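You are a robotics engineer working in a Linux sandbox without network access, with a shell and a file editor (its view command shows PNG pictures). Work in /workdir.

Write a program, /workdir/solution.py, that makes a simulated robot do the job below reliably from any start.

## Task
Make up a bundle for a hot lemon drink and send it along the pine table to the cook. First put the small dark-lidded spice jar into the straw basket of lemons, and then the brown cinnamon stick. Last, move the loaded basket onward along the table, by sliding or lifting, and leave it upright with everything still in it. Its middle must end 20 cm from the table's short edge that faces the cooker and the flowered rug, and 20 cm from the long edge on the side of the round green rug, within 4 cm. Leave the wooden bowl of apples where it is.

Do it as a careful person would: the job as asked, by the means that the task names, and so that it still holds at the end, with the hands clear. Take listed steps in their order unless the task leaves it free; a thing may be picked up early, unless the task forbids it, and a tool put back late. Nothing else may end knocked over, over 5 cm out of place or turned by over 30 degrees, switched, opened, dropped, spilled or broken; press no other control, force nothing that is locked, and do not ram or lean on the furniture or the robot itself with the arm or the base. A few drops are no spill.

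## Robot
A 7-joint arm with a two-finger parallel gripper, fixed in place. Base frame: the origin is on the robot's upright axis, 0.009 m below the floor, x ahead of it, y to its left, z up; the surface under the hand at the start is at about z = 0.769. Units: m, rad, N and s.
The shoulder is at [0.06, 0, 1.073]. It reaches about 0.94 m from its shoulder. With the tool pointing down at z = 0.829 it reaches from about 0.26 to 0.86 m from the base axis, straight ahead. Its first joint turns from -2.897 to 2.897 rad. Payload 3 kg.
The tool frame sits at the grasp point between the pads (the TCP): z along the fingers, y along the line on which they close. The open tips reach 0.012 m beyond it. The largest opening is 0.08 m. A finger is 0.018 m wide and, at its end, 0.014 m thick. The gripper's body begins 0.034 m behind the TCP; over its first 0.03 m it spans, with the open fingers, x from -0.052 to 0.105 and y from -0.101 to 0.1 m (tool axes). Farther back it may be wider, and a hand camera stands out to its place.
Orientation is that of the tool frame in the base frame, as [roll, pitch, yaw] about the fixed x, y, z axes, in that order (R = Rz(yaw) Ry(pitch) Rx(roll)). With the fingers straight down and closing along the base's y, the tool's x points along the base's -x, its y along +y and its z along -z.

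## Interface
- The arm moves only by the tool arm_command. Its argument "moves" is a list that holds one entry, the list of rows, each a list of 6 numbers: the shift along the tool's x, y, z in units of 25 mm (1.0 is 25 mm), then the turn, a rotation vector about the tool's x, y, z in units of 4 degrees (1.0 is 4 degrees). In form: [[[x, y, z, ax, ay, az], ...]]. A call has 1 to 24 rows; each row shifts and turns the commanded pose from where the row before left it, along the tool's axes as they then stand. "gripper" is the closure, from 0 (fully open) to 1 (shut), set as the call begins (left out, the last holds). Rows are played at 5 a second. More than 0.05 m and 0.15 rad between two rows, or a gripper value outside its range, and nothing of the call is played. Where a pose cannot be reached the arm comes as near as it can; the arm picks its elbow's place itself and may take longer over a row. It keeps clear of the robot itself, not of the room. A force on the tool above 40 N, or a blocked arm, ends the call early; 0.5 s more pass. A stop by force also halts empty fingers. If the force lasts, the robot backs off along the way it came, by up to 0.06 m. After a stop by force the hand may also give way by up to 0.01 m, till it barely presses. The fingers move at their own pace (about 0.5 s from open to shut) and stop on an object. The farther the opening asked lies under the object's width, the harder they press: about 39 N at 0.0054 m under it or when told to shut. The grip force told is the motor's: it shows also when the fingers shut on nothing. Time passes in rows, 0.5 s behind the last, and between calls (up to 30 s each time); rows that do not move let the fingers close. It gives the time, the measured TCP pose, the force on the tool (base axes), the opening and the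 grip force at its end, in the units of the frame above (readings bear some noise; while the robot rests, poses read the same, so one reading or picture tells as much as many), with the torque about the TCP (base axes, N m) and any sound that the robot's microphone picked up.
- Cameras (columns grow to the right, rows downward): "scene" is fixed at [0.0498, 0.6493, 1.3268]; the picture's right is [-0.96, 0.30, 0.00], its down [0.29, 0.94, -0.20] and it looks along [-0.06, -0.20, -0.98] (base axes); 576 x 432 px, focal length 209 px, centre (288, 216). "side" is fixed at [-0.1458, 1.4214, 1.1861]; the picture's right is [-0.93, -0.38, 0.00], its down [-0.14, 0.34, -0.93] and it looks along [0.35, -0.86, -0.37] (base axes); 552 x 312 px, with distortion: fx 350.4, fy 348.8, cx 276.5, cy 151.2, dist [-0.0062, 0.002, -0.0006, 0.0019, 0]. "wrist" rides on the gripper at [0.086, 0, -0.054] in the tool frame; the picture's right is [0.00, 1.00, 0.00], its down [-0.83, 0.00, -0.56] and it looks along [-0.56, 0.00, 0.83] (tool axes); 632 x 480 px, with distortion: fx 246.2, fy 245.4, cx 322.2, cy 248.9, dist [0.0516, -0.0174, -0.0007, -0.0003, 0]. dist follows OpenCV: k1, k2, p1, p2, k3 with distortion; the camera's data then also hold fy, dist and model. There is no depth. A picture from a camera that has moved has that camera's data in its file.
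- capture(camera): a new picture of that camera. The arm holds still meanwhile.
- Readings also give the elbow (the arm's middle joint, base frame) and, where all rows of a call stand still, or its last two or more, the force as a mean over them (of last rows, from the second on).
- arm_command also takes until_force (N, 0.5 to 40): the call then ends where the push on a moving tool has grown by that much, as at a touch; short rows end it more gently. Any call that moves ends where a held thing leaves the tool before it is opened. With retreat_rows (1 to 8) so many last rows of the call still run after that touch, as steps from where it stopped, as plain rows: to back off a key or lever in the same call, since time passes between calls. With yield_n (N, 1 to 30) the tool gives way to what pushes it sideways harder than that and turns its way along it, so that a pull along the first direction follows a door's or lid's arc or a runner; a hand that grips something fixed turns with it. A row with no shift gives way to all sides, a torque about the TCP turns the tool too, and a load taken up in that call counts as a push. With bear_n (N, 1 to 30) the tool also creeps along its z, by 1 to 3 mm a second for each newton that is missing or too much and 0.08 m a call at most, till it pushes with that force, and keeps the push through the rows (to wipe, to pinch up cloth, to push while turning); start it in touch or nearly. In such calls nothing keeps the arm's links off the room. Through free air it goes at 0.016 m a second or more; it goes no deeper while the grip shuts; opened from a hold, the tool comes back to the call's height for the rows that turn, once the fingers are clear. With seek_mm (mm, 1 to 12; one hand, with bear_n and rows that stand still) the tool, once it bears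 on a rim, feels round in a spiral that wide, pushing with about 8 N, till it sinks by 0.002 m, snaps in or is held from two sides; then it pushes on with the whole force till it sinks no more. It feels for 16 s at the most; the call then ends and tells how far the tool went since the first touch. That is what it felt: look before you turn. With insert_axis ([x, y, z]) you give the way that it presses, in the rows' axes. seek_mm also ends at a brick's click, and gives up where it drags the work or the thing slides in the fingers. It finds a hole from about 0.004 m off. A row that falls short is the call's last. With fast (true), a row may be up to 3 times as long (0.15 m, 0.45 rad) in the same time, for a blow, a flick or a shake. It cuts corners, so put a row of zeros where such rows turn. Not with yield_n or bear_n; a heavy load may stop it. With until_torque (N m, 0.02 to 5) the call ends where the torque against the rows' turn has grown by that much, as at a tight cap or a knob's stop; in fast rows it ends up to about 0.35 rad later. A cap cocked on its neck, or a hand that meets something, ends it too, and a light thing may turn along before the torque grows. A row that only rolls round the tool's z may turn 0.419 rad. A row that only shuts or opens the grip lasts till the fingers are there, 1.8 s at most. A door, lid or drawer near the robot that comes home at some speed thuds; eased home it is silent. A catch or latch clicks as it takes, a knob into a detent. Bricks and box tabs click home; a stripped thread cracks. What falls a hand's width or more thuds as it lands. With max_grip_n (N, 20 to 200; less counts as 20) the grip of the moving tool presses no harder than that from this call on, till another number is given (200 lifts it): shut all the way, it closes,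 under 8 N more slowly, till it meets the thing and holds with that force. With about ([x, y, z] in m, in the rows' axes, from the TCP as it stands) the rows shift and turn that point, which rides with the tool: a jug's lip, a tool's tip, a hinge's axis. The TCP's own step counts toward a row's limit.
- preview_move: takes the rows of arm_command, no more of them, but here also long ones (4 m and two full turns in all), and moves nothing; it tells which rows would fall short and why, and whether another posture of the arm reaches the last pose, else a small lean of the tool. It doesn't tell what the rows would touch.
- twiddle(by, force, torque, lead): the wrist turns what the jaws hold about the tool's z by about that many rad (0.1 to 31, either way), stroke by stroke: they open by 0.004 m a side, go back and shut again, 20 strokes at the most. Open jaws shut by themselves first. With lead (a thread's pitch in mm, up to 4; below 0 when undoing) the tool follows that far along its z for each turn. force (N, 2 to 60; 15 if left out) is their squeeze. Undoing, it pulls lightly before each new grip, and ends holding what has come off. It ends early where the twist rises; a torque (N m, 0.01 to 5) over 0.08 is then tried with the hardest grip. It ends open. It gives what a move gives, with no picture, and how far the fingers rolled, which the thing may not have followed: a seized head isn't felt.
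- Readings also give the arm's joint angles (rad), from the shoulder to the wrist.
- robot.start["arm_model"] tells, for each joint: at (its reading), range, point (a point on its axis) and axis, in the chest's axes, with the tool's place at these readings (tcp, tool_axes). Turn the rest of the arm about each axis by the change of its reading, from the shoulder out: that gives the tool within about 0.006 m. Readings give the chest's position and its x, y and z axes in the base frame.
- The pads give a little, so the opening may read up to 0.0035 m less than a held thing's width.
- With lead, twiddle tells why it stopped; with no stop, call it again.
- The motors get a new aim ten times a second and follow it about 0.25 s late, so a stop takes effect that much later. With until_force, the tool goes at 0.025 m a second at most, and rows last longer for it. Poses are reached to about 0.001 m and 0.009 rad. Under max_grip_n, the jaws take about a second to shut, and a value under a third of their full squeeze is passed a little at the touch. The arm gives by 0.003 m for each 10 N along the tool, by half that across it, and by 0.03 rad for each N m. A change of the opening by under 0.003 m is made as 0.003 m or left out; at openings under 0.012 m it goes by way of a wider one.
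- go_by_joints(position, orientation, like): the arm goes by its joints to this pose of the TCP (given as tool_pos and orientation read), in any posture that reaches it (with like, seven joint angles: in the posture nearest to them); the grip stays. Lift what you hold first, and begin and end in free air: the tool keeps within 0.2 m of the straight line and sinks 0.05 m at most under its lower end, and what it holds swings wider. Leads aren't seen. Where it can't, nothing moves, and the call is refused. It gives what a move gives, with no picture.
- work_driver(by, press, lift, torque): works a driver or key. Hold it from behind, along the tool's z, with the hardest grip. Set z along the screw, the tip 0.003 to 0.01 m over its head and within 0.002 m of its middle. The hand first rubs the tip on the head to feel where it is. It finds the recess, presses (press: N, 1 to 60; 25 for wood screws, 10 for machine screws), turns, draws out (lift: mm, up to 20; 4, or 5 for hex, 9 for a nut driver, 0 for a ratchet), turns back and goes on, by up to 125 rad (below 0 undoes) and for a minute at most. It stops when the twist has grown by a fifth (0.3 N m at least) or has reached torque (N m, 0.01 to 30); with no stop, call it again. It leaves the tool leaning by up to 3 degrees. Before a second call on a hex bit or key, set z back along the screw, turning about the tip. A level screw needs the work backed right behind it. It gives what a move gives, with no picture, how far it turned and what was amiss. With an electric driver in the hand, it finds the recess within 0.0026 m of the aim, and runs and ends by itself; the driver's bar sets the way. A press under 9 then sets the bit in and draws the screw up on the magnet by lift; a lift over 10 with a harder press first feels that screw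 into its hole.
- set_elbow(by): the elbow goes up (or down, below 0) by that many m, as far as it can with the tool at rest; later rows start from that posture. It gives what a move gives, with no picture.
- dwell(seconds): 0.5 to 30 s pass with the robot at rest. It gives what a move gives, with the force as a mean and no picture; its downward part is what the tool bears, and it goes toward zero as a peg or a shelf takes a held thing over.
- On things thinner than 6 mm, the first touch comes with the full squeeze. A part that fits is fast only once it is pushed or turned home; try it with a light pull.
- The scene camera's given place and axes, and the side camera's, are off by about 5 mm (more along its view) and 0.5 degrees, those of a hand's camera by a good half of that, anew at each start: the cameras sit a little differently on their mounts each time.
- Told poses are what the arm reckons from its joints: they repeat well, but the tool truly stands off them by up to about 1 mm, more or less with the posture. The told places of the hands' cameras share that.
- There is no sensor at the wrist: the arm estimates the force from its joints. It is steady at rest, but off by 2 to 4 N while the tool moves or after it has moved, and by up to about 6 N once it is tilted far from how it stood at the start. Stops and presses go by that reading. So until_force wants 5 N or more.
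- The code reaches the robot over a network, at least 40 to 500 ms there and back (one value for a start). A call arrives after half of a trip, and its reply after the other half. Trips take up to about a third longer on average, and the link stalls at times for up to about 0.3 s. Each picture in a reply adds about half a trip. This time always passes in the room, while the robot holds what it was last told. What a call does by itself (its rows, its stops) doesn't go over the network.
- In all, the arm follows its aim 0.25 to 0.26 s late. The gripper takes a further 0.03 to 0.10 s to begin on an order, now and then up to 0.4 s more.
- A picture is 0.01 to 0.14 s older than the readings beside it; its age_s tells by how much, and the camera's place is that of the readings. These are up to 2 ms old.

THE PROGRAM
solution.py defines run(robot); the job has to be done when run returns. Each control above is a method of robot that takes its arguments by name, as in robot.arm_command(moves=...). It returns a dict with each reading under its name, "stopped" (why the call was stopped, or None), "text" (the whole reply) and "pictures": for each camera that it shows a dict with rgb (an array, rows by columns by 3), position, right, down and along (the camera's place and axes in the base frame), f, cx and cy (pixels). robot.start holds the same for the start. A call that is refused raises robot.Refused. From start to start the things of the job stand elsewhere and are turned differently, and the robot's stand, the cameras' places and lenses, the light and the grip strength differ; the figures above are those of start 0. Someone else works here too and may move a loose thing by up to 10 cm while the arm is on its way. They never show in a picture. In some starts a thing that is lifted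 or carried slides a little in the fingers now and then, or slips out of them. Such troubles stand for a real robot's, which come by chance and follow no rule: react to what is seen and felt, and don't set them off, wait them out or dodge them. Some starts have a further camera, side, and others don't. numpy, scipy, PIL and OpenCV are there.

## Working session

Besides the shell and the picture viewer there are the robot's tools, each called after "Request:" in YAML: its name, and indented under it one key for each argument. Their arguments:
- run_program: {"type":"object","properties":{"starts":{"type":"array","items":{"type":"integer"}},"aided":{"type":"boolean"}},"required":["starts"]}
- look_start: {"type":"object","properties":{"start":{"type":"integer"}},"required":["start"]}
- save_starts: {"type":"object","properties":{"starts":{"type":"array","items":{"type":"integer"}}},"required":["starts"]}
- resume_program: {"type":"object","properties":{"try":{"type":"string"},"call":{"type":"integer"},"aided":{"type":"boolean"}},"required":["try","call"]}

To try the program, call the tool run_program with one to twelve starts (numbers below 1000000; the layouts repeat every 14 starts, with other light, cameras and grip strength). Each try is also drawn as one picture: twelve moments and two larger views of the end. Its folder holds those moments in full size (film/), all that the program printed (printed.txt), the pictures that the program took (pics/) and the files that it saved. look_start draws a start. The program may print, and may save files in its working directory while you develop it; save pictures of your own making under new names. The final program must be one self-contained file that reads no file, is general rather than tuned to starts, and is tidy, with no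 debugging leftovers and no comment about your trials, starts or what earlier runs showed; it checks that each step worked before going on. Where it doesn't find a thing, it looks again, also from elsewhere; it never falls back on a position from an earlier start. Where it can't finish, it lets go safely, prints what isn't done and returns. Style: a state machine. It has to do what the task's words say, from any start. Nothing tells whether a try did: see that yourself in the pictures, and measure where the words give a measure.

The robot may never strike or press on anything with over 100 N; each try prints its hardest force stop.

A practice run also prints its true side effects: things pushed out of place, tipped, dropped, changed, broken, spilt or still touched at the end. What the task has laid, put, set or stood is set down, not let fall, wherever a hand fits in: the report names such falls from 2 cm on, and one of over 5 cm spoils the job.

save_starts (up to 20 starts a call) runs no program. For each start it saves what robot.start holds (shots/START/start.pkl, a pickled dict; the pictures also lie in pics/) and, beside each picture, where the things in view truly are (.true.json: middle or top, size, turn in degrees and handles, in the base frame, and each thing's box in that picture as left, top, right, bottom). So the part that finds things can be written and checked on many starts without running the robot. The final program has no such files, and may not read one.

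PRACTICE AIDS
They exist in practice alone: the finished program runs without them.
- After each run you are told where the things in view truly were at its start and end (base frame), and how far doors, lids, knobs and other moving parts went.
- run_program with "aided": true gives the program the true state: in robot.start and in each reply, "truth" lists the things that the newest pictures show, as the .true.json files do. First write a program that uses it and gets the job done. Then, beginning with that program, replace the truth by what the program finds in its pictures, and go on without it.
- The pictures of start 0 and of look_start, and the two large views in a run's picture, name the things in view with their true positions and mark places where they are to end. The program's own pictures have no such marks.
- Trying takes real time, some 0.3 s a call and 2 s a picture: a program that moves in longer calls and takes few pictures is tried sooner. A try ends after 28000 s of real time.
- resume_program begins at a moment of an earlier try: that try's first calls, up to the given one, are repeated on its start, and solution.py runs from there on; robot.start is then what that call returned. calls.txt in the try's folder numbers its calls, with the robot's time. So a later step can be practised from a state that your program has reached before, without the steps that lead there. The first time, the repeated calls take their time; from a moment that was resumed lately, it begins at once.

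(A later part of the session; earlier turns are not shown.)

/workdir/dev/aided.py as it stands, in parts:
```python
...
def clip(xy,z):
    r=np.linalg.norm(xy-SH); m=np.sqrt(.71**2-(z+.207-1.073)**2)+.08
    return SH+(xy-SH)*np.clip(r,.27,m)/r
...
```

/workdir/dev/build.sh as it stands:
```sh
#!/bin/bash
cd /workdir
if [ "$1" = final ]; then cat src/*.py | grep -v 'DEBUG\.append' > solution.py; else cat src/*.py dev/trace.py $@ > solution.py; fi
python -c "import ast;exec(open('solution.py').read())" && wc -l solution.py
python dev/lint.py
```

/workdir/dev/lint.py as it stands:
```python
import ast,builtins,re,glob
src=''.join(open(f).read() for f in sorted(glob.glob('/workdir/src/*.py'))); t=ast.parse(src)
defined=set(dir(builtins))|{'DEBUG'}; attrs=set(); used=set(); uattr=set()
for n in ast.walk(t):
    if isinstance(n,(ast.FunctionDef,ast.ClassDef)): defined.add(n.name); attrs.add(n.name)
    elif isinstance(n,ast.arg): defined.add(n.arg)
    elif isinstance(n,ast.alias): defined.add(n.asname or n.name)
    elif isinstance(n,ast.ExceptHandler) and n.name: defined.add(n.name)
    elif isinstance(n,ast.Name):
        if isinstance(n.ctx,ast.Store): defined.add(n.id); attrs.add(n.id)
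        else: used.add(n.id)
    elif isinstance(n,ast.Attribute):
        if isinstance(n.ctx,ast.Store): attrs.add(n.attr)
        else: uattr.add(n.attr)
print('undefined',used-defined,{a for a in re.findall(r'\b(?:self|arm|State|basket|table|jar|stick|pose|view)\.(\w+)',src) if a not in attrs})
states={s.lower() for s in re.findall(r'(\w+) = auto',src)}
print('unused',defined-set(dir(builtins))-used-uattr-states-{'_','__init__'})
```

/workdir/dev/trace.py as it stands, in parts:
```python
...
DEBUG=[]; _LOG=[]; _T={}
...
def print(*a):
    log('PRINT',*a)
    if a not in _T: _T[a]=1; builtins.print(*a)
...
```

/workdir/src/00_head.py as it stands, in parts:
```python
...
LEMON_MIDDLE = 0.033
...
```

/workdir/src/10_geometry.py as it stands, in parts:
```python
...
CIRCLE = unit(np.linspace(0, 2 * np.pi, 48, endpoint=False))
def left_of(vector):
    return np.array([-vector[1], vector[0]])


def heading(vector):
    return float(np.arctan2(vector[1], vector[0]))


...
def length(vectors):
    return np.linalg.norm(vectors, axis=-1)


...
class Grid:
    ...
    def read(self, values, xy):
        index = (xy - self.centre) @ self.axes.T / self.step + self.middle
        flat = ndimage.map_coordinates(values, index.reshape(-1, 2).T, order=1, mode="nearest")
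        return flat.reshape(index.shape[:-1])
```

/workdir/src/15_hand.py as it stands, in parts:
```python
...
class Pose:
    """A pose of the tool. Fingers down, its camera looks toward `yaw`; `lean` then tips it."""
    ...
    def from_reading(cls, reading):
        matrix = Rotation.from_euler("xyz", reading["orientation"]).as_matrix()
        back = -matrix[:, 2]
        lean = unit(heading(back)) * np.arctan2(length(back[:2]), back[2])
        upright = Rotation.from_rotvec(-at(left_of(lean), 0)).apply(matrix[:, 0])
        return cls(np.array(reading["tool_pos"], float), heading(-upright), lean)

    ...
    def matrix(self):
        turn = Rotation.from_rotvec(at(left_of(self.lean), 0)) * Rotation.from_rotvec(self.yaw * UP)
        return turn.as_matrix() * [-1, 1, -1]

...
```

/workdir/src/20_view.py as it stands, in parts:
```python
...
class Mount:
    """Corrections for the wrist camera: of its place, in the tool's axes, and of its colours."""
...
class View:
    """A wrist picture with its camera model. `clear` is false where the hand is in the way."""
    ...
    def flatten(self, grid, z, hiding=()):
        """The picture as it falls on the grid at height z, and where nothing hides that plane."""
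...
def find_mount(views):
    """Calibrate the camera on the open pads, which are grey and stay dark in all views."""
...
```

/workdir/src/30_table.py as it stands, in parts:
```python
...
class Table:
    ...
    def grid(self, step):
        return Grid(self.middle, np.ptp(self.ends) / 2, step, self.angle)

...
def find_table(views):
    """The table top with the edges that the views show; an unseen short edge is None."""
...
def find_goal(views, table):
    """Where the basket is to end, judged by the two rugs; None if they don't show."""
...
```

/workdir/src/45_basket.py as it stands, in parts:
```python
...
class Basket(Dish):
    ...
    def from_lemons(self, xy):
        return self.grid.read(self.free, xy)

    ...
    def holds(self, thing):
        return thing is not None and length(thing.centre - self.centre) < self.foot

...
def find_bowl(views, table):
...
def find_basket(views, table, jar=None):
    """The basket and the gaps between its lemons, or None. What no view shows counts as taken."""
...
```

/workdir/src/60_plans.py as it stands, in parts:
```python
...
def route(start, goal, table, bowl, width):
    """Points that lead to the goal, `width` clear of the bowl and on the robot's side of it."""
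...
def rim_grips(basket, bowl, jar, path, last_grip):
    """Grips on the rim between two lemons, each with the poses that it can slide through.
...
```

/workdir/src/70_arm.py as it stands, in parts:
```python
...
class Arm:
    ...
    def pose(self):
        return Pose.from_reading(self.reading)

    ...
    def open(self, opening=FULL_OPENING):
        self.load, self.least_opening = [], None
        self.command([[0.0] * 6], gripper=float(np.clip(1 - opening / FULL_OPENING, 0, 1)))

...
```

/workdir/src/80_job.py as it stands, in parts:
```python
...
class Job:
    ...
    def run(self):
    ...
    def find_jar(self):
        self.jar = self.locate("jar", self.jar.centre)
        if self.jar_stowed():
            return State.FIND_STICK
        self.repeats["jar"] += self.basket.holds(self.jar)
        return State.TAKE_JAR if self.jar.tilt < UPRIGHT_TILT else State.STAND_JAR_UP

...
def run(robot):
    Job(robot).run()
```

Request:
run_program:
  starts: [421003,4021,3006,999983]
  aided: true

```text
start 421003: the program ran to its end; ended at 242 s after 171 calls; force stops 0; side effects: none; picture: runs/035_start421003/film.png
truly, at the start (base frame, m): cloves jar middle [0.495, 0.041, 0.809], turned -53.0 degrees; straw basket middle [0.724, -0.013, 0.793], turned 3.0 degrees; cinnamon quill middle [0.38, 0.343, 0.773], turned -81.0 degrees; pine table top [0.455, 0.144, 0.766], turned 3.0 degrees; red apple middle [0.637, 0.283, 0.833], turned 143.0 degrees; teak fruit bowl middle [0.677, 0.252, 0.81], turned 3.0 degrees; red apple middle [0.68, 0.202, 0.835], turned -87.0 degrees; red apple middle [0.723, 0.271, 0.833], turned 23.0 degrees
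truly, at the end (base frame, m): cloves jar middle [0.461, 0.544, 0.814], turned -54.0 degrees; straw basket middle [0.451, 0.548, 0.793], turned 7.0 degrees; cinnamon quill middle [0.397, 0.539, 0.778], turned -54.0 degrees; pine table top [0.455, 0.144, 0.766], turned 3.0 degrees; lemon middle [0.387, 0.58, 0.798], turned -157.0 degrees; lemon middle [0.441, 0.616, 0.799], turned 155.0 degrees; lemon middle [0.429, 0.484, 0.799], turned -48.0 degrees; lemon middle [0.51, 0.58, 0.798], turned 82.0 degrees; lemon middle [0.499, 0.5, 0.801], turned 10.0 degrees; red apple middle [0.637, 0.283, 0.833], turned 143.0 degrees; teak fruit bowl middle [0.677, 0.252, 0.81], turned 3.0 degrees; red apple middle [0.723, 0.271, 0.833], turned 23.0 degrees
STOW_JAR: the thing slipped out of the fingers.
The jar and the stick are in the basket, which stands 1.1 cm from the cook's place.

start 4021: the program ran to its end; ended at 261 s after 186 calls; force stops 1, the hardest at 40 N; side effects: none; picture: runs/035_start4021/film.png
truly, at the start (base frame, m): cloves jar middle [0.58, 0.233, 0.799], turned 18.0 degrees; straw basket middle [0.566, 0.552, 0.781], turned 47.0 degrees; cinnamon quill middle [0.135, 0.406, 0.762], turned 147.0 degrees; pine table top [0.265, 0.473, 0.756], turned 47.0 degrees; red apple middle [0.296, 0.699, 0.823], turned -173.0 degrees
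truly, at the end (base frame, m): cloves jar middle [-0.018, 0.76, 0.803], turned 32.0 degrees; straw basket middle [-0.015, 0.754, 0.781], turned 52.0 degrees; cinnamon quill middle [0.024, 0.717, 0.766], turned 67.0 degrees; pine table top [0.265, 0.473, 0.756], turned 47.0 degrees; lemon middle [-0.07, 0.719, 0.786], turned -92.0 degrees; lemon middle [-0.006, 0.69, 0.787], turned -33.0 degrees; lemon middle [-0.066, 0.791, 0.787], turned -161.0 degrees; lemon middle [0.047, 0.767, 0.788], turned 70.0 degrees; lemon middle [0.004, 0.816, 0.786], turned 122.0 degrees; red apple middle [0.296, 0.699, 0.823], turned -173.0 degrees; teak fruit bowl middle [0.346, 0.706, 0.8], turned 47.0 degrees; red apple middle [0.365, 0.752, 0.823], turned 67.0 degrees
STOW_JAR: the thing slipped out of the fingers.
learned 4.1 mm
TAKE_STICK: the hand has met something hard.
The jar and the stick are in the basket, which stands 0.9 cm from the cook's place.

start 3006: the program ran to its end; ended at 302 s after 170 calls; force stops 0; side effects: none; picture: runs/035_start3006/film.png
truly, at the start (base frame, m): cloves jar middle [0.24, 0.449, 0.808], turned -21.0 degrees; straw basket middle [0.612, 0.462, 0.792], turned 38.0 degrees; cinnamon quill middle [0.225, 0.38, 0.771], turned -144.0 degrees; pine table top [0.302, 0.432, 0.766], turned 38.0 degrees
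truly, at the end (base frame, m): cloves jar middle [0.06, 0.767, 0.813], turned -29.0 degrees; straw basket middle [0.062, 0.764, 0.792], turned 50.0 degrees; cinnamon quill middle [0.037, 0.712, 0.776], turned 170.0 degrees; pine table top [0.302, 0.432, 0.766], turned 38.0 degrees; lemon middle [0.001, 0.739, 0.797], turned -100.0 degrees; lemon middle [0.009, 0.806, 0.798], turned -163.0 degrees; lemon middle [0.091, 0.707, 0.798], turned -16.0 degrees; lemon middle [0.131, 0.757, 0.8], turned 25.0 degrees; lemon middle [0.08, 0.828, 0.798], turned 133.0 degrees; red apple middle [0.368, 0.651, 0.833], turned 178.0 degrees; teak fruit bowl middle [0.419, 0.649, 0.81], turned 38.0 degrees; red apple middle [0.445, 0.691, 0.833], turned 58.0 degrees
The jar and the stick are in the basket, which stands 0.9 cm from the cook's place.

start 999983: the program ran to its end; ended at 220 s after 151 calls; force stops 0; side effects: none; picture: runs/035_start999983/film.png
truly, at the start (base frame, m): cloves jar middle [0.616, -0.104, 0.795], turned -22.0 degrees; straw basket middle [0.814, 0.095, 0.779], turned 7.0 degrees; cinnamon quill middle [0.555, 0.291, 0.759], turned 100.0 degrees; pine table top [0.533, 0.23, 0.752], turned 7.0 degrees; red apple middle [0.704, 0.382, 0.819], turned 147.0 degrees
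truly, at the end (base frame, m): cloves jar middle [0.516, 0.64, 0.8], turned -7.0 degrees; straw basket middle [0.523, 0.629, 0.779], turned 0.0 degrees; cinnamon quill middle [0.512, 0.574, 0.764], turned -172.0 degrees; pine table top [0.533, 0.23, 0.752], turned 7.0 degrees; lemon middle [0.456, 0.65, 0.784], turned -141.0 degrees; lemon middle [0.468, 0.587, 0.785], turned -99.0 degrees; lemon middle [0.52, 0.7, 0.786], turned 148.0 degrees; lemon middle [0.568, 0.578, 0.787], turned 7.0 degrees; lemon middle [0.586, 0.653, 0.785], turned 75.0 degrees; red apple middle [0.704, 0.382, 0.819], turned 147.0 degrees; teak fruit bowl middle [0.747, 0.354, 0.796], turned 7.0 degrees; red apple middle [0.791, 0.377, 0.819], turned 27.0 degrees
The jar and the stick are in the basket, which stands 1.3 cm from the cook's place.
```

```bash
cd /workdir && dev/build.sh final && cp solution.py dev/final_v2.py && md5sum solution.py && diff dev/final_v1.py solution.py; grep -n -i "debug\|truth\|open(\"\|open('\|pickle\|json" solution.py; awk 'length>100' solution.py | wc -l
```

```text
1761 solution.py
undefined set() set()
unused set()
fb94bfa23be4f2407543360b3b3800ef  solution.py
87a88,91
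> class Knock(Mishap):
>     """The hand has met something hard."""
> 
> 
1254a1259,1260
>         if "passed its limit" in stopped:
>             raise Knock("the hand has met something hard")
1518,1521c1524,1531
<         self.arm.feel(pose)
<         if self.seems_moved(self.stick, stick_stays):
<             return State.FIND_STICK
<         self.arm.shut(SOFT_GRIP, (0.007, 0.018), self.stick)
---
>         try:
>             self.arm.feel(pose)
>             if self.seems_moved(self.stick, stick_stays):
>                 return State.FIND_STICK
>             self.arm.shut(SOFT_GRIP, (0.007, 0.018), self.stick)
>         except Knock:
>             self.learn_table_height()
>             raise
1679,1680c1689,1694
<         if not self.arm.feel(pose.shifted(doubt * UP)):
<             self.arm.feel(pose.shifted(-doubt * UP), CREEPING)
---
>         try:
>             if not self.arm.feel(pose.shifted(doubt * UP)):
>                 self.arm.feel(pose.shifted(-doubt * UP), CREEPING)
>         except Knock:
>             if self.arm.pose.position[2] > pose.position[2] + 0.01:
>                 raise
1681a1696,1701
> 
>     def learn_table_height(self):
>         """If the fingertips have met the table, keep them a millimetre higher from now on."""
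>         rise = self.arm.pose.position[2] + 0.001 - STICK_HEIGHT - self.table.z
>         if 0 < rise < BASKET_FLOOR:
>             self.table.z += rise
0
```

Request:
run_program:
  starts: [70000,70001,70002,70003,70004,70005,70006,70007,70008,70009,70010,70011]
  aided: false

```text
start 70000: the program ran to its end; ended at 235 s after 158 calls; force stops 0; side effects: none; picture: runs/036_start70000/film.png
truly, at the start (base frame, m): cloves jar middle [0.349, 0.284, 0.812], turned 106.0 degrees; straw basket middle [0.554, 0.556, 0.796], turned 45.0 degrees; cinnamon quill middle [0.038, 0.572, 0.775], turned -116.0 degrees; pine table top [0.25, 0.489, 0.769], turned 45.0 degrees; lemon middle [0.567, 0.491, 0.801], turned -24.0 degrees; lemon middle [0.495, 0.523, 0.801], turned -96.0 degrees
truly, at the end (base frame, m): cloves jar middle [-0.016, 0.791, 0.817], turned 104.0 degrees; straw basket middle [-0.014, 0.782, 0.796], turned 37.0 degrees; cinnamon quill middle [0.01, 0.73, 0.78], turned -141.0 degrees; pine table top [0.25, 0.489, 0.769], turned 45.0 degrees; lemon middle [-0.078, 0.759, 0.801], turned -103.0 degrees; lemon middle [-0.03, 0.716, 0.801], turned -65.0 degrees; lemon middle [-0.057, 0.835, 0.802], turned -175.0 degrees; lemon middle [0.048, 0.772, 0.803], turned 43.0 degrees; lemon middle [0.02, 0.84, 0.801], turned 113.0 degrees; red apple middle [0.29, 0.714, 0.836], turned -175.0 degrees; teak fruit bowl middle [0.341, 0.719, 0.813], turned 45.0 degrees; red apple middle [0.361, 0.764, 0.836], turned 65.0 degrees; red apple middle [0.376, 0.683, 0.838], turned -45.0 degrees
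The jar and the stick are in the basket, which stands 0.3 cm from the cook's place.

start 70001: the program ran to its end; ended at 215 s after 152 calls; force stops 0; side effects: none; picture: runs/036_start70001/film.png
truly, at the start (base frame, m): cloves jar middle [0.409, 0.405, 0.797], turned 40.0 degrees; straw basket middle [0.596, 0.534, 0.781], turned 45.0 degrees; cinnamon quill middle [0.164, 0.495, 0.761], turned 131.0 degrees; pine table top [0.292, 0.47, 0.755], turned 45.0 degrees
truly, at the end (base frame, m): cloves jar middle [0.038, 0.776, 0.802], turned 35.0 degrees; straw basket middle [0.028, 0.772, 0.781], turned 45.0 degrees; cinnamon quill middle [-0.009, 0.738, 0.766], turned 158.0 degrees; pine table top [0.292, 0.47, 0.755], turned 45.0 degrees; lemon middle [-0.043, 0.763, 0.786], turned -132.0 degrees; lemon middle [0.042, 0.709, 0.786], turned -24.0 degrees; lemon middle [-0.02, 0.818, 0.787], turned -168.0 degrees; lemon middle [0.093, 0.764, 0.788], turned 48.0 degrees; lemon middle [0.055, 0.831, 0.786], turned 120.0 degrees; red apple middle [0.334, 0.695, 0.822], turned -175.0 degrees; teak fruit bowl middle [0.385, 0.699, 0.799], turned 45.0 degrees; red apple middle [0.406, 0.744, 0.822], turned 65.0 degrees
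The jar and the stick are in the basket, which stands 0.2 cm from the cook's place.

start 70002: the program ran to its end; ended at 334 s after 188 calls; force stops 0; side effects: none; picture: runs/036_start70002/film.png
truly, at the start (base frame, m): cloves jar middle [0.419, 0.454, 0.809], turned -102.0 degrees; straw basket middle [0.576, 0.577, 0.792], turned 49.0 degrees; cinnamon quill middle [0.369, 0.324, 0.772], turned -15.0 degrees; pine table top [0.278, 0.489, 0.766], turned 49.0 degrees; lemon middle [0.521, 0.542, 0.796], turned -92.0 degrees; red apple middle [0.39, 0.692, 0.835], turned -41.0 degrees; lemon middle [0.526, 0.617, 0.798], turned -164.0 degrees; lemon middle [0.593, 0.515, 0.797], turned -20.0 degrees; red apple middle [0.302, 0.717, 0.833], turned -171.0 degrees; teak fruit bowl middle [0.352, 0.725, 0.81], turned 49.0 degrees; red apple middle [0.37, 0.771, 0.833], turned 69.0 degrees; lemon middle [0.642, 0.574, 0.799], turned 52.0 degrees; lemon middle [0.599, 0.637, 0.797], turned 124.0 degrees
truly, at the end (base frame, m): cloves jar middle [0.006, 0.773, 0.813], turned -127.0 degrees; straw basket middle [-0.003, 0.77, 0.792], turned 57.0 degrees; cinnamon quill middle [-0.031, 0.722, 0.777], turned -15.0 degrees; pine table top [0.278, 0.489, 0.766], turned 49.0 degrees; lemon middle [-0.066, 0.744, 0.796], turned -119.0 degrees; lemon middle [-0.059, 0.804, 0.798], turned -156.0 degrees; lemon middle [0.023, 0.713, 0.797], turned -12.0 degrees; lemon middle [0.01, 0.834, 0.797], turned 133.0 degrees; lemon middle [0.062, 0.776, 0.799], turned 60.0 degrees; red apple middle [0.302, 0.717, 0.833], turned -171.0 degrees; teak fruit bowl middle [0.352, 0.725, 0.81], turned 49.0 degrees; red apple middle [0.37, 0.771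, 0.833], turned 69.0 degrees
The jar and the stick are in the basket, which stands 0.8 cm from the cook's place.

start 70003: the program ran to its end; ended at 431 s after 314 calls; force stops 0; side effects: none; picture: runs/036_start70003/film.png
truly, at the start (base frame, m): cloves jar middle [0.58, 0.233, 0.799], turned 18.0 degrees; straw basket middle [0.566, 0.552, 0.781], turned 47.0 degrees; cinnamon quill middle [0.135, 0.406, 0.762], turned 147.0 degrees; pine table top [0.265, 0.473, 0.756], turned 47.0 degrees; lemon middle [0.511, 0.519, 0.786], turned -94.0 degrees; red apple middle [0.383, 0.672, 0.825], turned -43.0 degrees; red apple middle [0.296, 0.699, 0.823], turned -173.0 degrees; lemon middle [0.518, 0.592, 0.787], turned -166.0 degrees; lemon middle [0.581, 0.491, 0.787], turned -22.0 degrees; teak fruit bowl middle [0.346, 0.706, 0.8], turned 47.0 degrees; red apple middle [0.365, 0.752, 0.823], turned 67.0 degrees; lemon middle [0.59, 0.61, 0.786], turned 122.0 degrees; lemon middle [0.629, 0.546, 0.788], turned 50.0 degrees
truly, at the end (base frame, m): cloves jar middle [0.011, 0.645, 0.803], turned 73.0 degrees; straw basket middle [0.019, 0.646, 0.781], turned 62.0 degrees; cinnamon quill middle [-0.01, 0.596, 0.766], turned -176.0 degrees; pine table top [0.265, 0.473, 0.756], turned 47.0 degrees; lemon middle [-0.036, 0.603, 0.786], turned -105.0 degrees; lemon middle [-0.049, 0.659, 0.787], turned -133.0 degrees; lemon middle [0.051, 0.59, 0.787], turned 9.0 degrees; lemon middle [0.0, 0.706, 0.786], turned 153.0 degrees; lemon middle [0.072, 0.663, 0.788], turned 77.0 degrees; red apple middle [0.296, 0.699, 0.823], turned -173.0 degrees; teak fruit bowl middle [0.346, 0.706, 0.8], turned 47.0 degrees; red apple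 middle [0.383, 0.672, 0.825], turned -43.0 degrees; red apple middle [0.365, 0.752, 0.823], turned 67.0 degrees
STOW_JAR: the thing slipped out of the fingers.
SLIDE_BASKET: the arm fell short of its aim.
SLIDE_BASKET: no place on the rim is free and in reach.
SLIDE_BASKET: no place on the rim is free and in reach.
SLIDE_BASKET: no place on the rim is free and in reach.
SLIDE_BASKET: no place on the rim is free and in reach.
SLIDE_BASKET: no place on the rim is free and in reach.
SLIDE_BASKET: no place on the rim is free and in reach.
SLIDE_BASKET: no place on the rim is free and in reach.
Stopped, as SLIDE_BASKET was tried too often. Not done: moving the basket to the cook.

start 70004: the program ran to its end; ended at 202 s after 138 calls; force stops 0; side effects: none; picture: runs/036_start70004/film.png
truly, at the start (base frame, m): cloves jar middle [0.205, 0.317, 0.798], turned 121.0 degrees; straw basket middle [0.573, 0.487, 0.782], turned 44.0 degrees; cinnamon quill middle [0.241, 0.371, 0.762], turned -114.0 degrees; pine table top [0.268, 0.425, 0.756], turned 44.0 degrees; lemon middle [0.513, 0.455, 0.787], turned -97.0 degrees; lemon middle [0.585, 0.42, 0.788], turned -25.0 degrees; lemon middle [0.524, 0.533, 0.789], turned -169.0 degrees; red apple middle [0.397, 0.617, 0.824], turned -46.0 degrees; lemon middle [0.641, 0.477, 0.79], turned 47.0 degrees; red apple middle [0.312, 0.649, 0.822], turned -176.0 degrees; lemon middle [0.602, 0.547, 0.788], turned 119.0 degrees; teak fruit bowl middle [0.363, 0.653, 0.8], turned 44.0 degrees
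truly, at the end (base frame, m): cloves jar middle [0.003, 0.745, 0.803], turned 101.0 degrees; straw basket middle [0.005, 0.733, 0.782], turned 45.0 degrees; cinnamon quill middle [0.035, 0.686, 0.767], turned -130.0 degrees; pine table top [0.268, 0.425, 0.756], turned 44.0 degrees; lemon middle [-0.055, 0.7, 0.787], turned -96.0 degrees; lemon middle [-0.001, 0.662, 0.788], turned -57.0 degrees; lemon middle [-0.045, 0.779, 0.789], turned -168.0 degrees; lemon middle [0.073, 0.73, 0.79], turned 57.0 degrees; lemon middle [0.033, 0.794, 0.788], turned 120.0 degrees; red apple middle [0.312, 0.649, 0.822], turned -176.0 degrees; teak fruit bowl middle [0.363, 0.653, 0.8], turned 44.0 degrees; red apple middle [0.384, 0.698, 0.822], turned 64.0 degrees
The jar and the stick are in the basket, which stands 0.2 cm from the cook's place.

start 70005: the program ran to its end; ended at 249 s after 159 calls; force stops 0; side effects: none; picture: runs/036_start70005/film.png
truly, at the start (base frame, m): cloves jar middle [0.616, -0.104, 0.795], turned -22.0 degrees; straw basket middle [0.814, 0.095, 0.779], turned 7.0 degrees; cinnamon quill middle [0.555, 0.291, 0.759], turned 100.0 degrees; pine table top [0.533, 0.23, 0.752], turned 7.0 degrees
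truly, at the end (base frame, m): cloves jar middle [0.514, 0.641, 0.8], turned 2.0 degrees; straw basket middle [0.511, 0.634, 0.779], turned 7.0 degrees; cinnamon quill middle [0.509, 0.577, 0.764], turned -161.0 degrees; pine table top [0.533, 0.23, 0.752], turned 7.0 degrees; lemon middle [0.443, 0.646, 0.784], turned -134.0 degrees; lemon middle [0.47, 0.578, 0.785], turned -80.0 degrees; lemon middle [0.5, 0.701, 0.786], turned 154.0 degrees; lemon middle [0.563, 0.592, 0.787], turned 20.0 degrees; lemon middle [0.571, 0.666, 0.785], turned 82.0 degrees; red apple middle [0.704, 0.382, 0.819], turned 147.0 degrees; teak fruit bowl middle [0.747, 0.354, 0.796], turned 7.0 degrees; red apple middle [0.791, 0.377, 0.819], turned 27.0 degrees
STOW_JAR: the thing slipped out of the fingers.
The jar and the stick are in the basket, which stands 0.1 cm from the cook's place.

start 70006: the program ran to its end; ended at 243 s after 170 calls; force stops 0; side effects: none; picture: runs/036_start70006/film.png
truly, at the start (base frame, m): cloves jar middle [0.45, -0.196, 0.811], turned 50.0 degrees; straw basket middle [0.727, -0.003, 0.794], turned -1.0 degrees; cinnamon quill middle [0.461, 0.016, 0.775], turned 130.0 degrees; pine table top [0.467, 0.167, 0.768], turned -1.0 degrees; red apple middle [0.656, 0.296, 0.835], turned 139.0 degrees
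truly, at the end (base frame, m): cloves jar middle [0.506, 0.563, 0.816], turned 73.0 degrees; straw basket middle [0.498, 0.568, 0.794], turned -3.0 degrees; cinnamon quill middle [0.448, 0.572, 0.779], turned 111.0 degrees; pine table top [0.467, 0.167, 0.768], turned -1.0 degrees; lemon middle [0.445, 0.614, 0.799], turned 177.0 degrees; lemon middle [0.464, 0.514, 0.8], turned -63.0 degrees; lemon middle [0.5, 0.633, 0.8], turned 144.0 degrees; lemon middle [0.535, 0.515, 0.801], turned 0.0 degrees; lemon middle [0.559, 0.587, 0.799], turned 72.0 degrees; red apple middle [0.656, 0.296, 0.835], turned 139.0 degrees; teak fruit bowl middle [0.695, 0.263, 0.813], turned -1.0 degrees; red apple middle [0.742, 0.28, 0.835], turned 19.0 degrees
The jar and the stick are in the basket, which stands 0.2 cm from the cook's place.

start 70007: the program ran to its end; ended at 191 s after 140 calls; force stops 0; side effects: none; picture: runs/036_start70007/film.png
truly, at the start (base frame, m): cloves jar middle [0.549, 0.289, 0.799], turned -146.0 degrees; straw basket middle [0.57, 0.535, 0.783], turned 45.0 degrees; cinnamon quill middle [0.163, 0.583, 0.762], turned 120.0 degrees; pine table top [0.266, 0.47, 0.756], turned 45.0 degrees; red apple middle [0.308, 0.695, 0.823], turned -175.0 degrees; red apple middle [0.394, 0.664, 0.825], turned -45.0 degrees
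truly, at the end (base frame, m): cloves jar middle [0.017, 0.775, 0.804], turned -126.0 degrees; straw basket middle [0.007, 0.772, 0.783], turned 49.0 degrees; cinnamon quill middle [-0.026, 0.727, 0.767], turned 166.0 degrees; pine table top [0.266, 0.47, 0.756], turned 45.0 degrees; lemon middle [-0.062, 0.749, 0.788], turned -111.0 degrees; lemon middle [-0.046, 0.815, 0.789], turned -164.0 degrees; lemon middle [0.031, 0.71, 0.789], turned -9.0 degrees; lemon middle [0.031, 0.836, 0.788], turned 124.0 degrees; lemon middle [0.075, 0.769, 0.791], turned 52.0 degrees; red apple middle [0.308, 0.695, 0.823], turned -175.0 degrees; teak fruit bowl middle [0.358, 0.699, 0.8], turned 45.0 degrees; red apple middle [0.38, 0.744, 0.823], turned 65.0 degrees
The jar and the stick are in the basket, which stands 0.8 cm from the cook's place.

start 70008: the program ran to its end; ended at 262 s after 172 calls; force stops 0; side effects: none; picture: runs/036_start70008/film.png
truly, at the start (base frame, m): cloves jar middle [0.351, -0.285, 0.802], turned -174.0 degrees; straw basket middle [0.462, -0.58, 0.784], turned -45.0 degrees; cinnamon quill middle [0.206, -0.243, 0.766], turned -36.0 degrees; pine table top [0.397, -0.276, 0.76], turned -45.0 degrees; red apple middle [0.591, -0.402, 0.828], turned -135.0 degrees; red apple middle [0.622, -0.317, 0.826], turned 95.0 degrees; lemon middle [0.432, -0.524, 0.789], turned 174.0 degrees; lemon middle [0.505, -0.534, 0.79], turned 102.0 degrees; teak fruit bowl middle [0.626, -0.367, 0.804], turned -45.0 degrees; lemon middle [0.401, -0.592, 0.79], turned -114.0 degrees; red apple middle [0.671, -0.388, 0.826], turned -25.0 degrees; lemon middle [0.519, -0.606, 0.79], turned 30.0 degrees; lemon middle [0.454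, -0.643, 0.792], turned -42.0 degrees
truly, at the end (base frame, m): cloves jar middle [0.695, -0.029, 0.807], turned 164.0 degrees; straw basket middle [0.695, -0.021, 0.784], turned -56.0 degrees; cinnamon quill middle [0.669, 0.023, 0.77], turned -121.0 degrees; pine table top [0.397, -0.276, 0.76], turned -45.0 degrees; lemon middle [0.7, 0.046, 0.789], turned 126.0 degrees; lemon middle [0.749, 0.014, 0.79], turned 94.0 degrees; lemon middle [0.632, -0.026, 0.79], turned -117.0 degrees; lemon middle [0.675, -0.081, 0.792], turned -53.0 degrees; lemon middle [0.746, -0.057, 0.79], turned 19.0 degrees; red apple middle [0.622, -0.317, 0.826], turned 95.0 degrees; teak fruit bowl middle [0.626, -0.367, 0.804], turned -45.0 degrees; red apple middle [0.671, -0.388, 0.826], turned -25.0 degrees
The jar and the stick are in the basket, which stands 1.5 cm from the cook's place.

start 70009: the program ran to its end; ended at 251 s after 169 calls; force stops 0; side effects: none; picture: runs/036_start70009/film.png
truly, at the start (base frame, m): cloves jar middle [0.495, 0.041, 0.809], turned -53.0 degrees; straw basket middle [0.724, -0.013, 0.793], turned 3.0 degrees; cinnamon quill middle [0.38, 0.343, 0.773], turned -81.0 degrees; pine table top [0.455, 0.144, 0.766], turned 3.0 degrees
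truly, at the end (base frame, m): cloves jar middle [0.461, 0.536, 0.814], turned -58.0 degrees; straw basket middle [0.455, 0.541, 0.793], turned 8.0 degrees; cinnamon quill middle [0.402, 0.533, 0.778], turned -53.0 degrees; pine table top [0.455, 0.144, 0.766], turned 3.0 degrees; lemon middle [0.389, 0.571, 0.798], turned -157.0 degrees; lemon middle [0.443, 0.608, 0.799], turned 155.0 degrees; lemon middle [0.433, 0.478, 0.799], turned -46.0 degrees; lemon middle [0.503, 0.494, 0.801], turned 11.0 degrees; lemon middle [0.514, 0.574, 0.798], turned 83.0 degrees; red apple middle [0.637, 0.283, 0.833], turned 143.0 degrees; teak fruit bowl middle [0.677, 0.252, 0.81], turned 3.0 degrees; red apple middle [0.723, 0.271, 0.833], turned 23.0 degrees
STOW_STICK: the thing slipped out of the fingers.
The jar and the stick are in the basket, which stands 0.9 cm from the cook's place.

start 70010: the program ran to its end; ended at 248 s after 170 calls; force stops 0; side effects: none; picture: runs/036_start70010/film.png
truly, at the start (base frame, m): cloves jar middle [0.24, 0.449, 0.808], turned -21.0 degrees; straw basket middle [0.612, 0.462, 0.792], turned 38.0 degrees; cinnamon quill middle [0.225, 0.38, 0.771], turned -144.0 degrees; pine table top [0.302, 0.432, 0.766], turned 38.0 degrees
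truly, at the end (base frame, m): cloves jar middle [0.069, 0.758, 0.813], turned -42.0 degrees; straw basket middle [0.061, 0.757, 0.792], turned 45.0 degrees; cinnamon quill middle [0.02, 0.719, 0.776], turned 156.0 degrees; pine table top [0.302, 0.432, 0.766], turned 38.0 degrees; lemon middle [-0.012, 0.747, 0.797], turned -133.0 degrees; lemon middle [0.012, 0.804, 0.798], turned -166.0 degrees; lemon middle [0.077, 0.693, 0.798], turned -21.0 degrees; lemon middle [0.128, 0.748, 0.8], turned 48.0 degrees; lemon middle [0.088, 0.816, 0.798], turned 121.0 degrees; red apple middle [0.368, 0.651, 0.833], turned 178.0 degrees; teak fruit bowl middle [0.419, 0.649, 0.81], turned 38.0 degrees; red apple middle [0.445, 0.691, 0.833], turned 58.0 degrees
STOW_STICK: the thing slipped out of the fingers.
The jar and the stick are in the basket, which stands 1.3 cm from the cook's place.

start 70011: the program ran to its end; ended at 235 s after 136 calls; force stops 0; side effects: none; picture: runs/036_start70011/film.png
truly, at the start (base frame, m): cloves jar middle [0.618, 0.285, 0.803], turned -69.0 degrees; straw basket middle [0.58, 0.548, 0.786], turned 48.0 degrees; cinnamon quill middle [0.323, 0.311, 0.767], turned -44.0 degrees; pine table top [0.28, 0.463, 0.76], turned 48.0 degrees
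truly, at the end (base frame, m): cloves jar middle [0.006, 0.749, 0.808], turned -45.0 degrees; straw basket middle [-0.004, 0.745, 0.786], turned 53.0 degrees; cinnamon quill middle [-0.035, 0.703, 0.771], turned -10.0 degrees; pine table top [0.28, 0.463, 0.76], turned 48.0 degrees; lemon middle [-0.07, 0.723, 0.791], turned -122.0 degrees; lemon middle [-0.057, 0.782, 0.792], turned -160.0 degrees; lemon middle [0.024, 0.686, 0.792], turned -5.0 degrees; lemon middle [0.061, 0.745, 0.794], turned 55.0 degrees; lemon middle [0.015, 0.807, 0.792], turned 128.0 degrees; red apple middle [0.307, 0.691, 0.827], turned -172.0 degrees; teak fruit bowl middle [0.357, 0.698, 0.805], turned 48.0 degrees; red apple middle [0.376, 0.744, 0.827], turned 68.0 degrees
The jar and the stick are in the basket, which stands 0.6 cm from the cook's place.
```

View /workdir/runs/036_start70003/film.png

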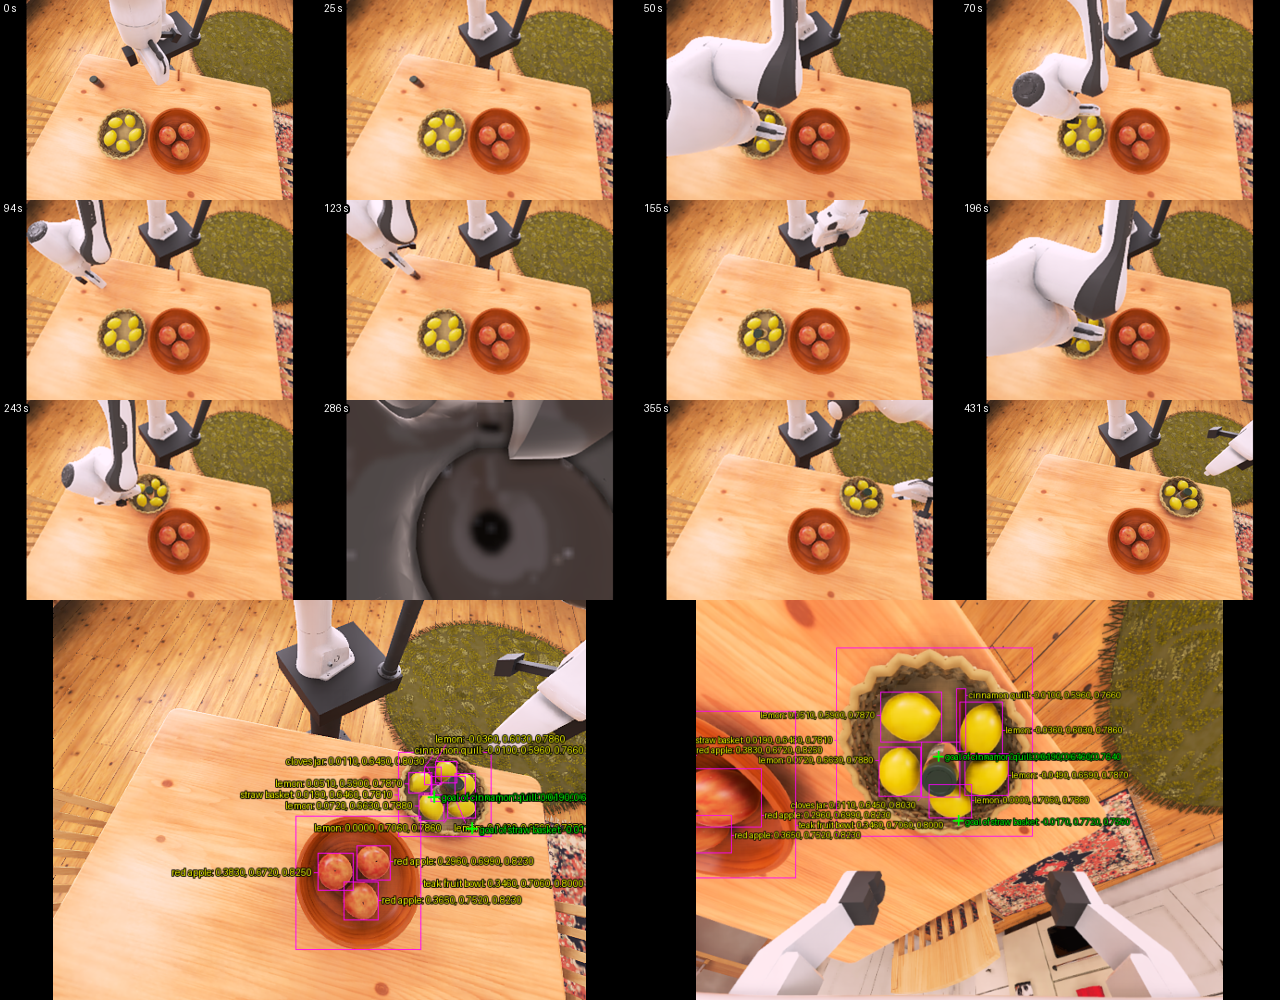

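```bash
cd /workdir && awk '$1>140{printf "%s:%d:%s ", $1,$2,substr($4,1,1)} END{print ""}' runs/036_start70003/calls.txt; cat dev/stage_slide.py
```

```text
141:195:a 142:195:c 143:198:a 144:198:c 145:200:a 146:200:c 147:200:p 148:202:a 149:206:a 150:206:c 151:210:a 152:211:a 153:212:a 154:214:a 155:215:a 156:217:a 157:218:a 158:219:a 159:224:a 160:224:c 161:225:a 162:225:c 163:228:a 164:228:c 165:229:a 166:230:c 167:230:p 168:231:a 169:234:a 170:234:c 171:238:a 172:239:a 173:240:a 174:243:a 175:246:a 176:248:a 177:249:a 178:251:a 179:253:a 180:254:a 181:255:a 182:257:a 183:257:c 184:258:a 185:258:c 186:261:a 187:261:c 188:263:a 189:263:c 190:263:p 191:264:a 192:267:a 193:267:c 194:270:a 195:272:a 196:273:a 197:274:a 198:275:a 199:277:a 200:278:a 201:279:a 202:280:a 203:281:c 204:282:a 205:282:c 206:285:a 207:286:c 208:287:a 209:287:c 210:288:p 211:289:a 212:293:a 213:293:c 214:296:a 215:298:a 216:299:a 217:302:a 218:304:a 219:305:a 220:306:a 221:307:a 222:309:a 223:310:a 224:314:a 225:314:c 226:315:a 227:315:c 228:319:a 229:319:c 230:321:a 231:321:c 232:323:a 233:324:a 234:326:g 235:329:a 236:329:c 237:330:a 238:330:c 239:334:a 240:334:c 241:336:a 242:336:c 243:336:p 244:337:a 245:343:a 246:344:a 247:344:c 248:348:a 249:349:a 250:350:a 251:351:a 252:352:a 253:354:a 254:355:a 255:357:a 256:362:a 257:362:c 258:363:a 259:363:c 260:367:a 261:367:c 262:368:a 263:369:c 264:370:a 265:372:a 266:373:c 267:374:a 268:374:c 269:378:a 270:378:c 271:380:a 272:380:c 273:382:a 274:384:a 275:384:c 276:385:a 277:385:c 278:389:a 279:389:c 280:391:a 281:391:c 282:392:a 283:395:a 284:395:c 285:396:a 286:396:c 287:400:a 288:400:c 289:401:a 290:401:c 291:403:a 292:406:a 293:406:c 294:407:a 295:407:c 296:411:a 297:411:c 298:412:a 299:412:c 300:414:a 301:416:a 302:417:c 303:418:a 304:418:c 305:421:a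 306:421:c 307:423:a 308:423:c 309:425:a 310:427:a 311:427:c 312:428:a 313:429:c 314:431:a 


def run(robot):
    arm=Arm(robot); p0=arm.pose; A={}
    def state(tag):
        T={}
        for c in('wrist','scene'):
            for t in robot.capture(camera=c)['truth']: T[t['name'],tuple(t.get('centre',()))]=t
        x=[t for k,t in T.items() if k[0]=='lemon']; b=[t for k,t in T.items() if k[0]=='straw basket'][0]
        z=np.array([(complex(*t['centre'][:2])-complex(*b['centre'][:2]))*np.exp(-1j*np.radians(b['yaw'])) for t in x]); A.setdefault('z',z)
        builtins.print(tag,'moved',np.round(abs(z[:,None]-A['z']).min(axis=1)*1e3).astype(int),'yaw',b['yaw'],'tilt',b['tilt'],b['centre'],'o',arm.opening,arm.reading['grasp_force'],'F',arm.reading['force'],'M',arm.reading['moment'])
    state('before')
    for kw in STEPS:
        arm.command([[0.0]*6]*2,**kw); state(kw)
    arm.open(RIM_OPENING); state('open'); arm.follow([arm.pose.backed(.07)],SLOW)
STEPS=[dict(gripper=1.0,max_grip_n=f) for f in (20,26,33,200)]
```

Request:
save_starts:
  starts: [70003]

```text
shots/70003: start.pkl, pics/000_scene.true.json, pics/000_wrist.true.json, pics/000_side.true.json
```

```bash
cd /workdir && cat > dev/replay.py <<'E'
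"""Load the wrist pictures of an untraced run as Views (needs shots/START/start.pkl)."""
import sys,glob,json,pickle,numpy as np,cv2
exec(''.join(open(f).read() for f in sorted(glob.glob('/workdir/src/*.py'))));DEBUG=[]
np.set_printoptions(precision=4,suppress=True,linewidth=200)
def load(run):
    st=pickle.load(open('/workdir/shots/%s/start.pkl'%run.split('start')[1],'rb'))
    p0=Pose.from_reading(st); c=st['pictures']['wrist']
    ax=lambda c:np.array([c['right'],c['down'],c['along']]).T
    Rc=p0.matrix.T@ax(c); tc=(np.array(c['position'])-p0.position)@p0.matrix
    shots=[]
    for f in sorted(glob.glob('/workdir/runs/%s/pics/*wrist.png'%run))[1:]:
        d=dict(c); d.update(json.load(open(f[:-3]+'json'))); d['rgb']=cv2.imread(f)[...,::-1]
        R=Rotation.from_matrix(ax(d)@Rc.T)
        shots.append((d,Pose.from_reading(dict(tool_pos=np.array(d['position'])-R.apply(tc),orientation=R.as_euler('xyz'))),0.08))
    mount=find_mount([View(*s,Mount()) for s in shots[:3]])
    return [View(*s,mount) for s in shots],mount
E
cat > dev/r1.py <<'E'
exec(open('/workdir/dev/replay.py').read())
V,m=load('036_start70003'); print(m)
T=find_table(V[:9]); goal=find_goal(V[:9],T); bowl=find_bowl(V[:9],T); print(T,goal,bowl.centre,bowl.radius)
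T.z=0.754; ims=[]
for i in range(12,len(V)-1):
    a,b=V[i],V[i+1]
    if abs(a.pose.position[2]-T.z-0.2)<0.006 and abs(b.pose.position[2]-T.z-0.2)<0.006 and abs(length(a.pose.position-b.pose.position)-0.072)<0.006:
        jar=find_jar([a,b],T); B=find_basket([a,b],T,jar)
        if B is None or not B.holds(jar): continue
        path=route(B.centre,goal,T,bowl,B.radius+0.015)
        G=rim_grips(B,bowl,jar,path,None)
        rooms=[B.from_lemons(B.centre+(0.92*B.radius-0.026)*w+np.outer([-0.009,0.009],left_of(w))).min() for w in CIRCLE]
        print(i,B.centre,round(B.radius,4),'path',len(path),[(round(np.degrees(heading(p.lean))),len(s)) for p,s in G][:5],'| rooms',{round(np.degrees(heading(w))):round(1000*r) for w,r in zip(CIRCLE,rooms) if r>-0.006})
        rgb,_=a.flatten(B.grid,T.z+LEMON_MIDDLE); im=np.ascontiguousarray(np.clip(rgb,0,255).astype(np.uint8)[...,::-1])
        cs,_=cv2.findContours((B.free<0).astype(np.uint8),cv2.RETR_LIST,cv2.CHAIN_APPROX_NONE); cv2.drawContours(im,cs,-1,(0,0,255),1)
        cv2.circle(im,(B.grid.middle,)*2,int(1000*(0.92*B.radius-0.026)),(255,0,0),1); ims.append(cv2.resize(im,(400,400)))
        if len(ims)>7: break
cv2.imwrite('/tmp/a.png',np.hstack([ims[1],ims[3],ims[-1]]))
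E
python dev/r1.py
```

```text
Mount(offset=array([-0.0004, -0.0003,  0.0027]), gain=array([0.8209, 0.9493, 0.9407], dtype=float32))
Table(z=np.float64(0.753), angle=np.float64(0.8311099740730175), near=np.float64(0.351149811724552), ends=[np.float64(-0.47320596911931584), np.float64(0.7337990969686289)]) [-0.0228  0.7669] [0.3391 0.7082] 0.13770000000000002
36 [0.5638 0.549 ] 0.1164 path 32 [(-38, 32), (-38, 21), (-120, 2), (-105, 3), (-105, 3)] | rooms {30: -5, 37: 2, 45: -5, 97: -2, 105: 1, 165: -5, -143: -1, -135: 9, -128: 18, -120: 23, -113: 16, -105: 10, -98: 4, -90: -1, -83: -5, -38: -1, -30: 2, -23: -4}
43 [0.5638 0.5482] 0.1152 path 32 [(-120, 2), (-105, 3), (-105, 3), (-113, 2), (-120, 2)] | rooms {30: -5, 37: 2, 45: -5, 97: -3, 105: 1, -143: -2, -135: 8, -128: 18, -120: 23, -113: 16, -105: 10, -98: 4, -90: -2, -83: -6, -38: -2, -30: 2, -23: -5}
48 [0.4746 0.4846] 0.114 path 27 [(-15, 16), (-23, 18), (-8, 15), (-90, 2), (-90, 2)] | rooms {0: -3, 45: -6, 53: 3, 60: 7, 68: -3, -128: 3, -120: 12, -113: 22, -105: 17, -98: 10, -90: 4, -83: -2, -30: -5, -23: 4, -15: 8, -8: 3}
53 [0.1165 0.535 ] 0.1164 path 12 [(-15, 2), (-23, 4), (127, 5), (127, 5)] | rooms {0: -2, 7: -6, 53: -1, 60: 9, 68: 3, 127: -2, -173: -5, -128: -3, -120: 7, -113: 16, -105: 23, -98: 16, -90: 10, -83: 4, -75: -2, -68: -5, -30: -6, -23: 2, -15: 11, -8: 4}
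58 [0.0937 0.5353] 0.1152 path 11 [(75, 4), (150, 6), (82, 3), (150, 6), (90, 3)] | rooms {0: 7, 7: 1, 15: -4, 60: -4, 68: 4, 75: 14, 82: 13, 90: 4, 97: -3, 150: -1, -105: -3, -98: 8, -90: 17, -83: 10, -75: 3, -68: -3, -15: -4, -8: 6}
63 [0.0408 0.6145] 0.1152 path 7 [] | rooms {0: 4, 7: -2, 60: -3, 68: 6, 75: 14, 82: 6, 90: -3, 142: -2, -158: -6, -105: 3, -98: 13, -90: 14, -83: 8, -75: 1, -68: -5, -15: 0, -8: 10}
67 [0.0408 0.6137] 0.1152 path 7 [] | rooms {0: 5, 7: -2, 60: -3, 68: 5, 75: 13, 82: 5, 90: -4, 142: -2, -105: 3, -98: 13, -90: 15, -83: 8, -75: 2, -68: -4, -15: -1, -8: 9}
72 [0.0164 0.6436] 0.1152 path 6 [] | rooms {0: -2, 7: -6, 53: -1, 60: 8, 68: 13, 75: 5, 82: -4, 135: -1, -165: -5, -113: 2, -105: 11, -98: 11, -90: 4, -83: -3, -30: -5, -23: 5, -15: 10, -8: 4}
```

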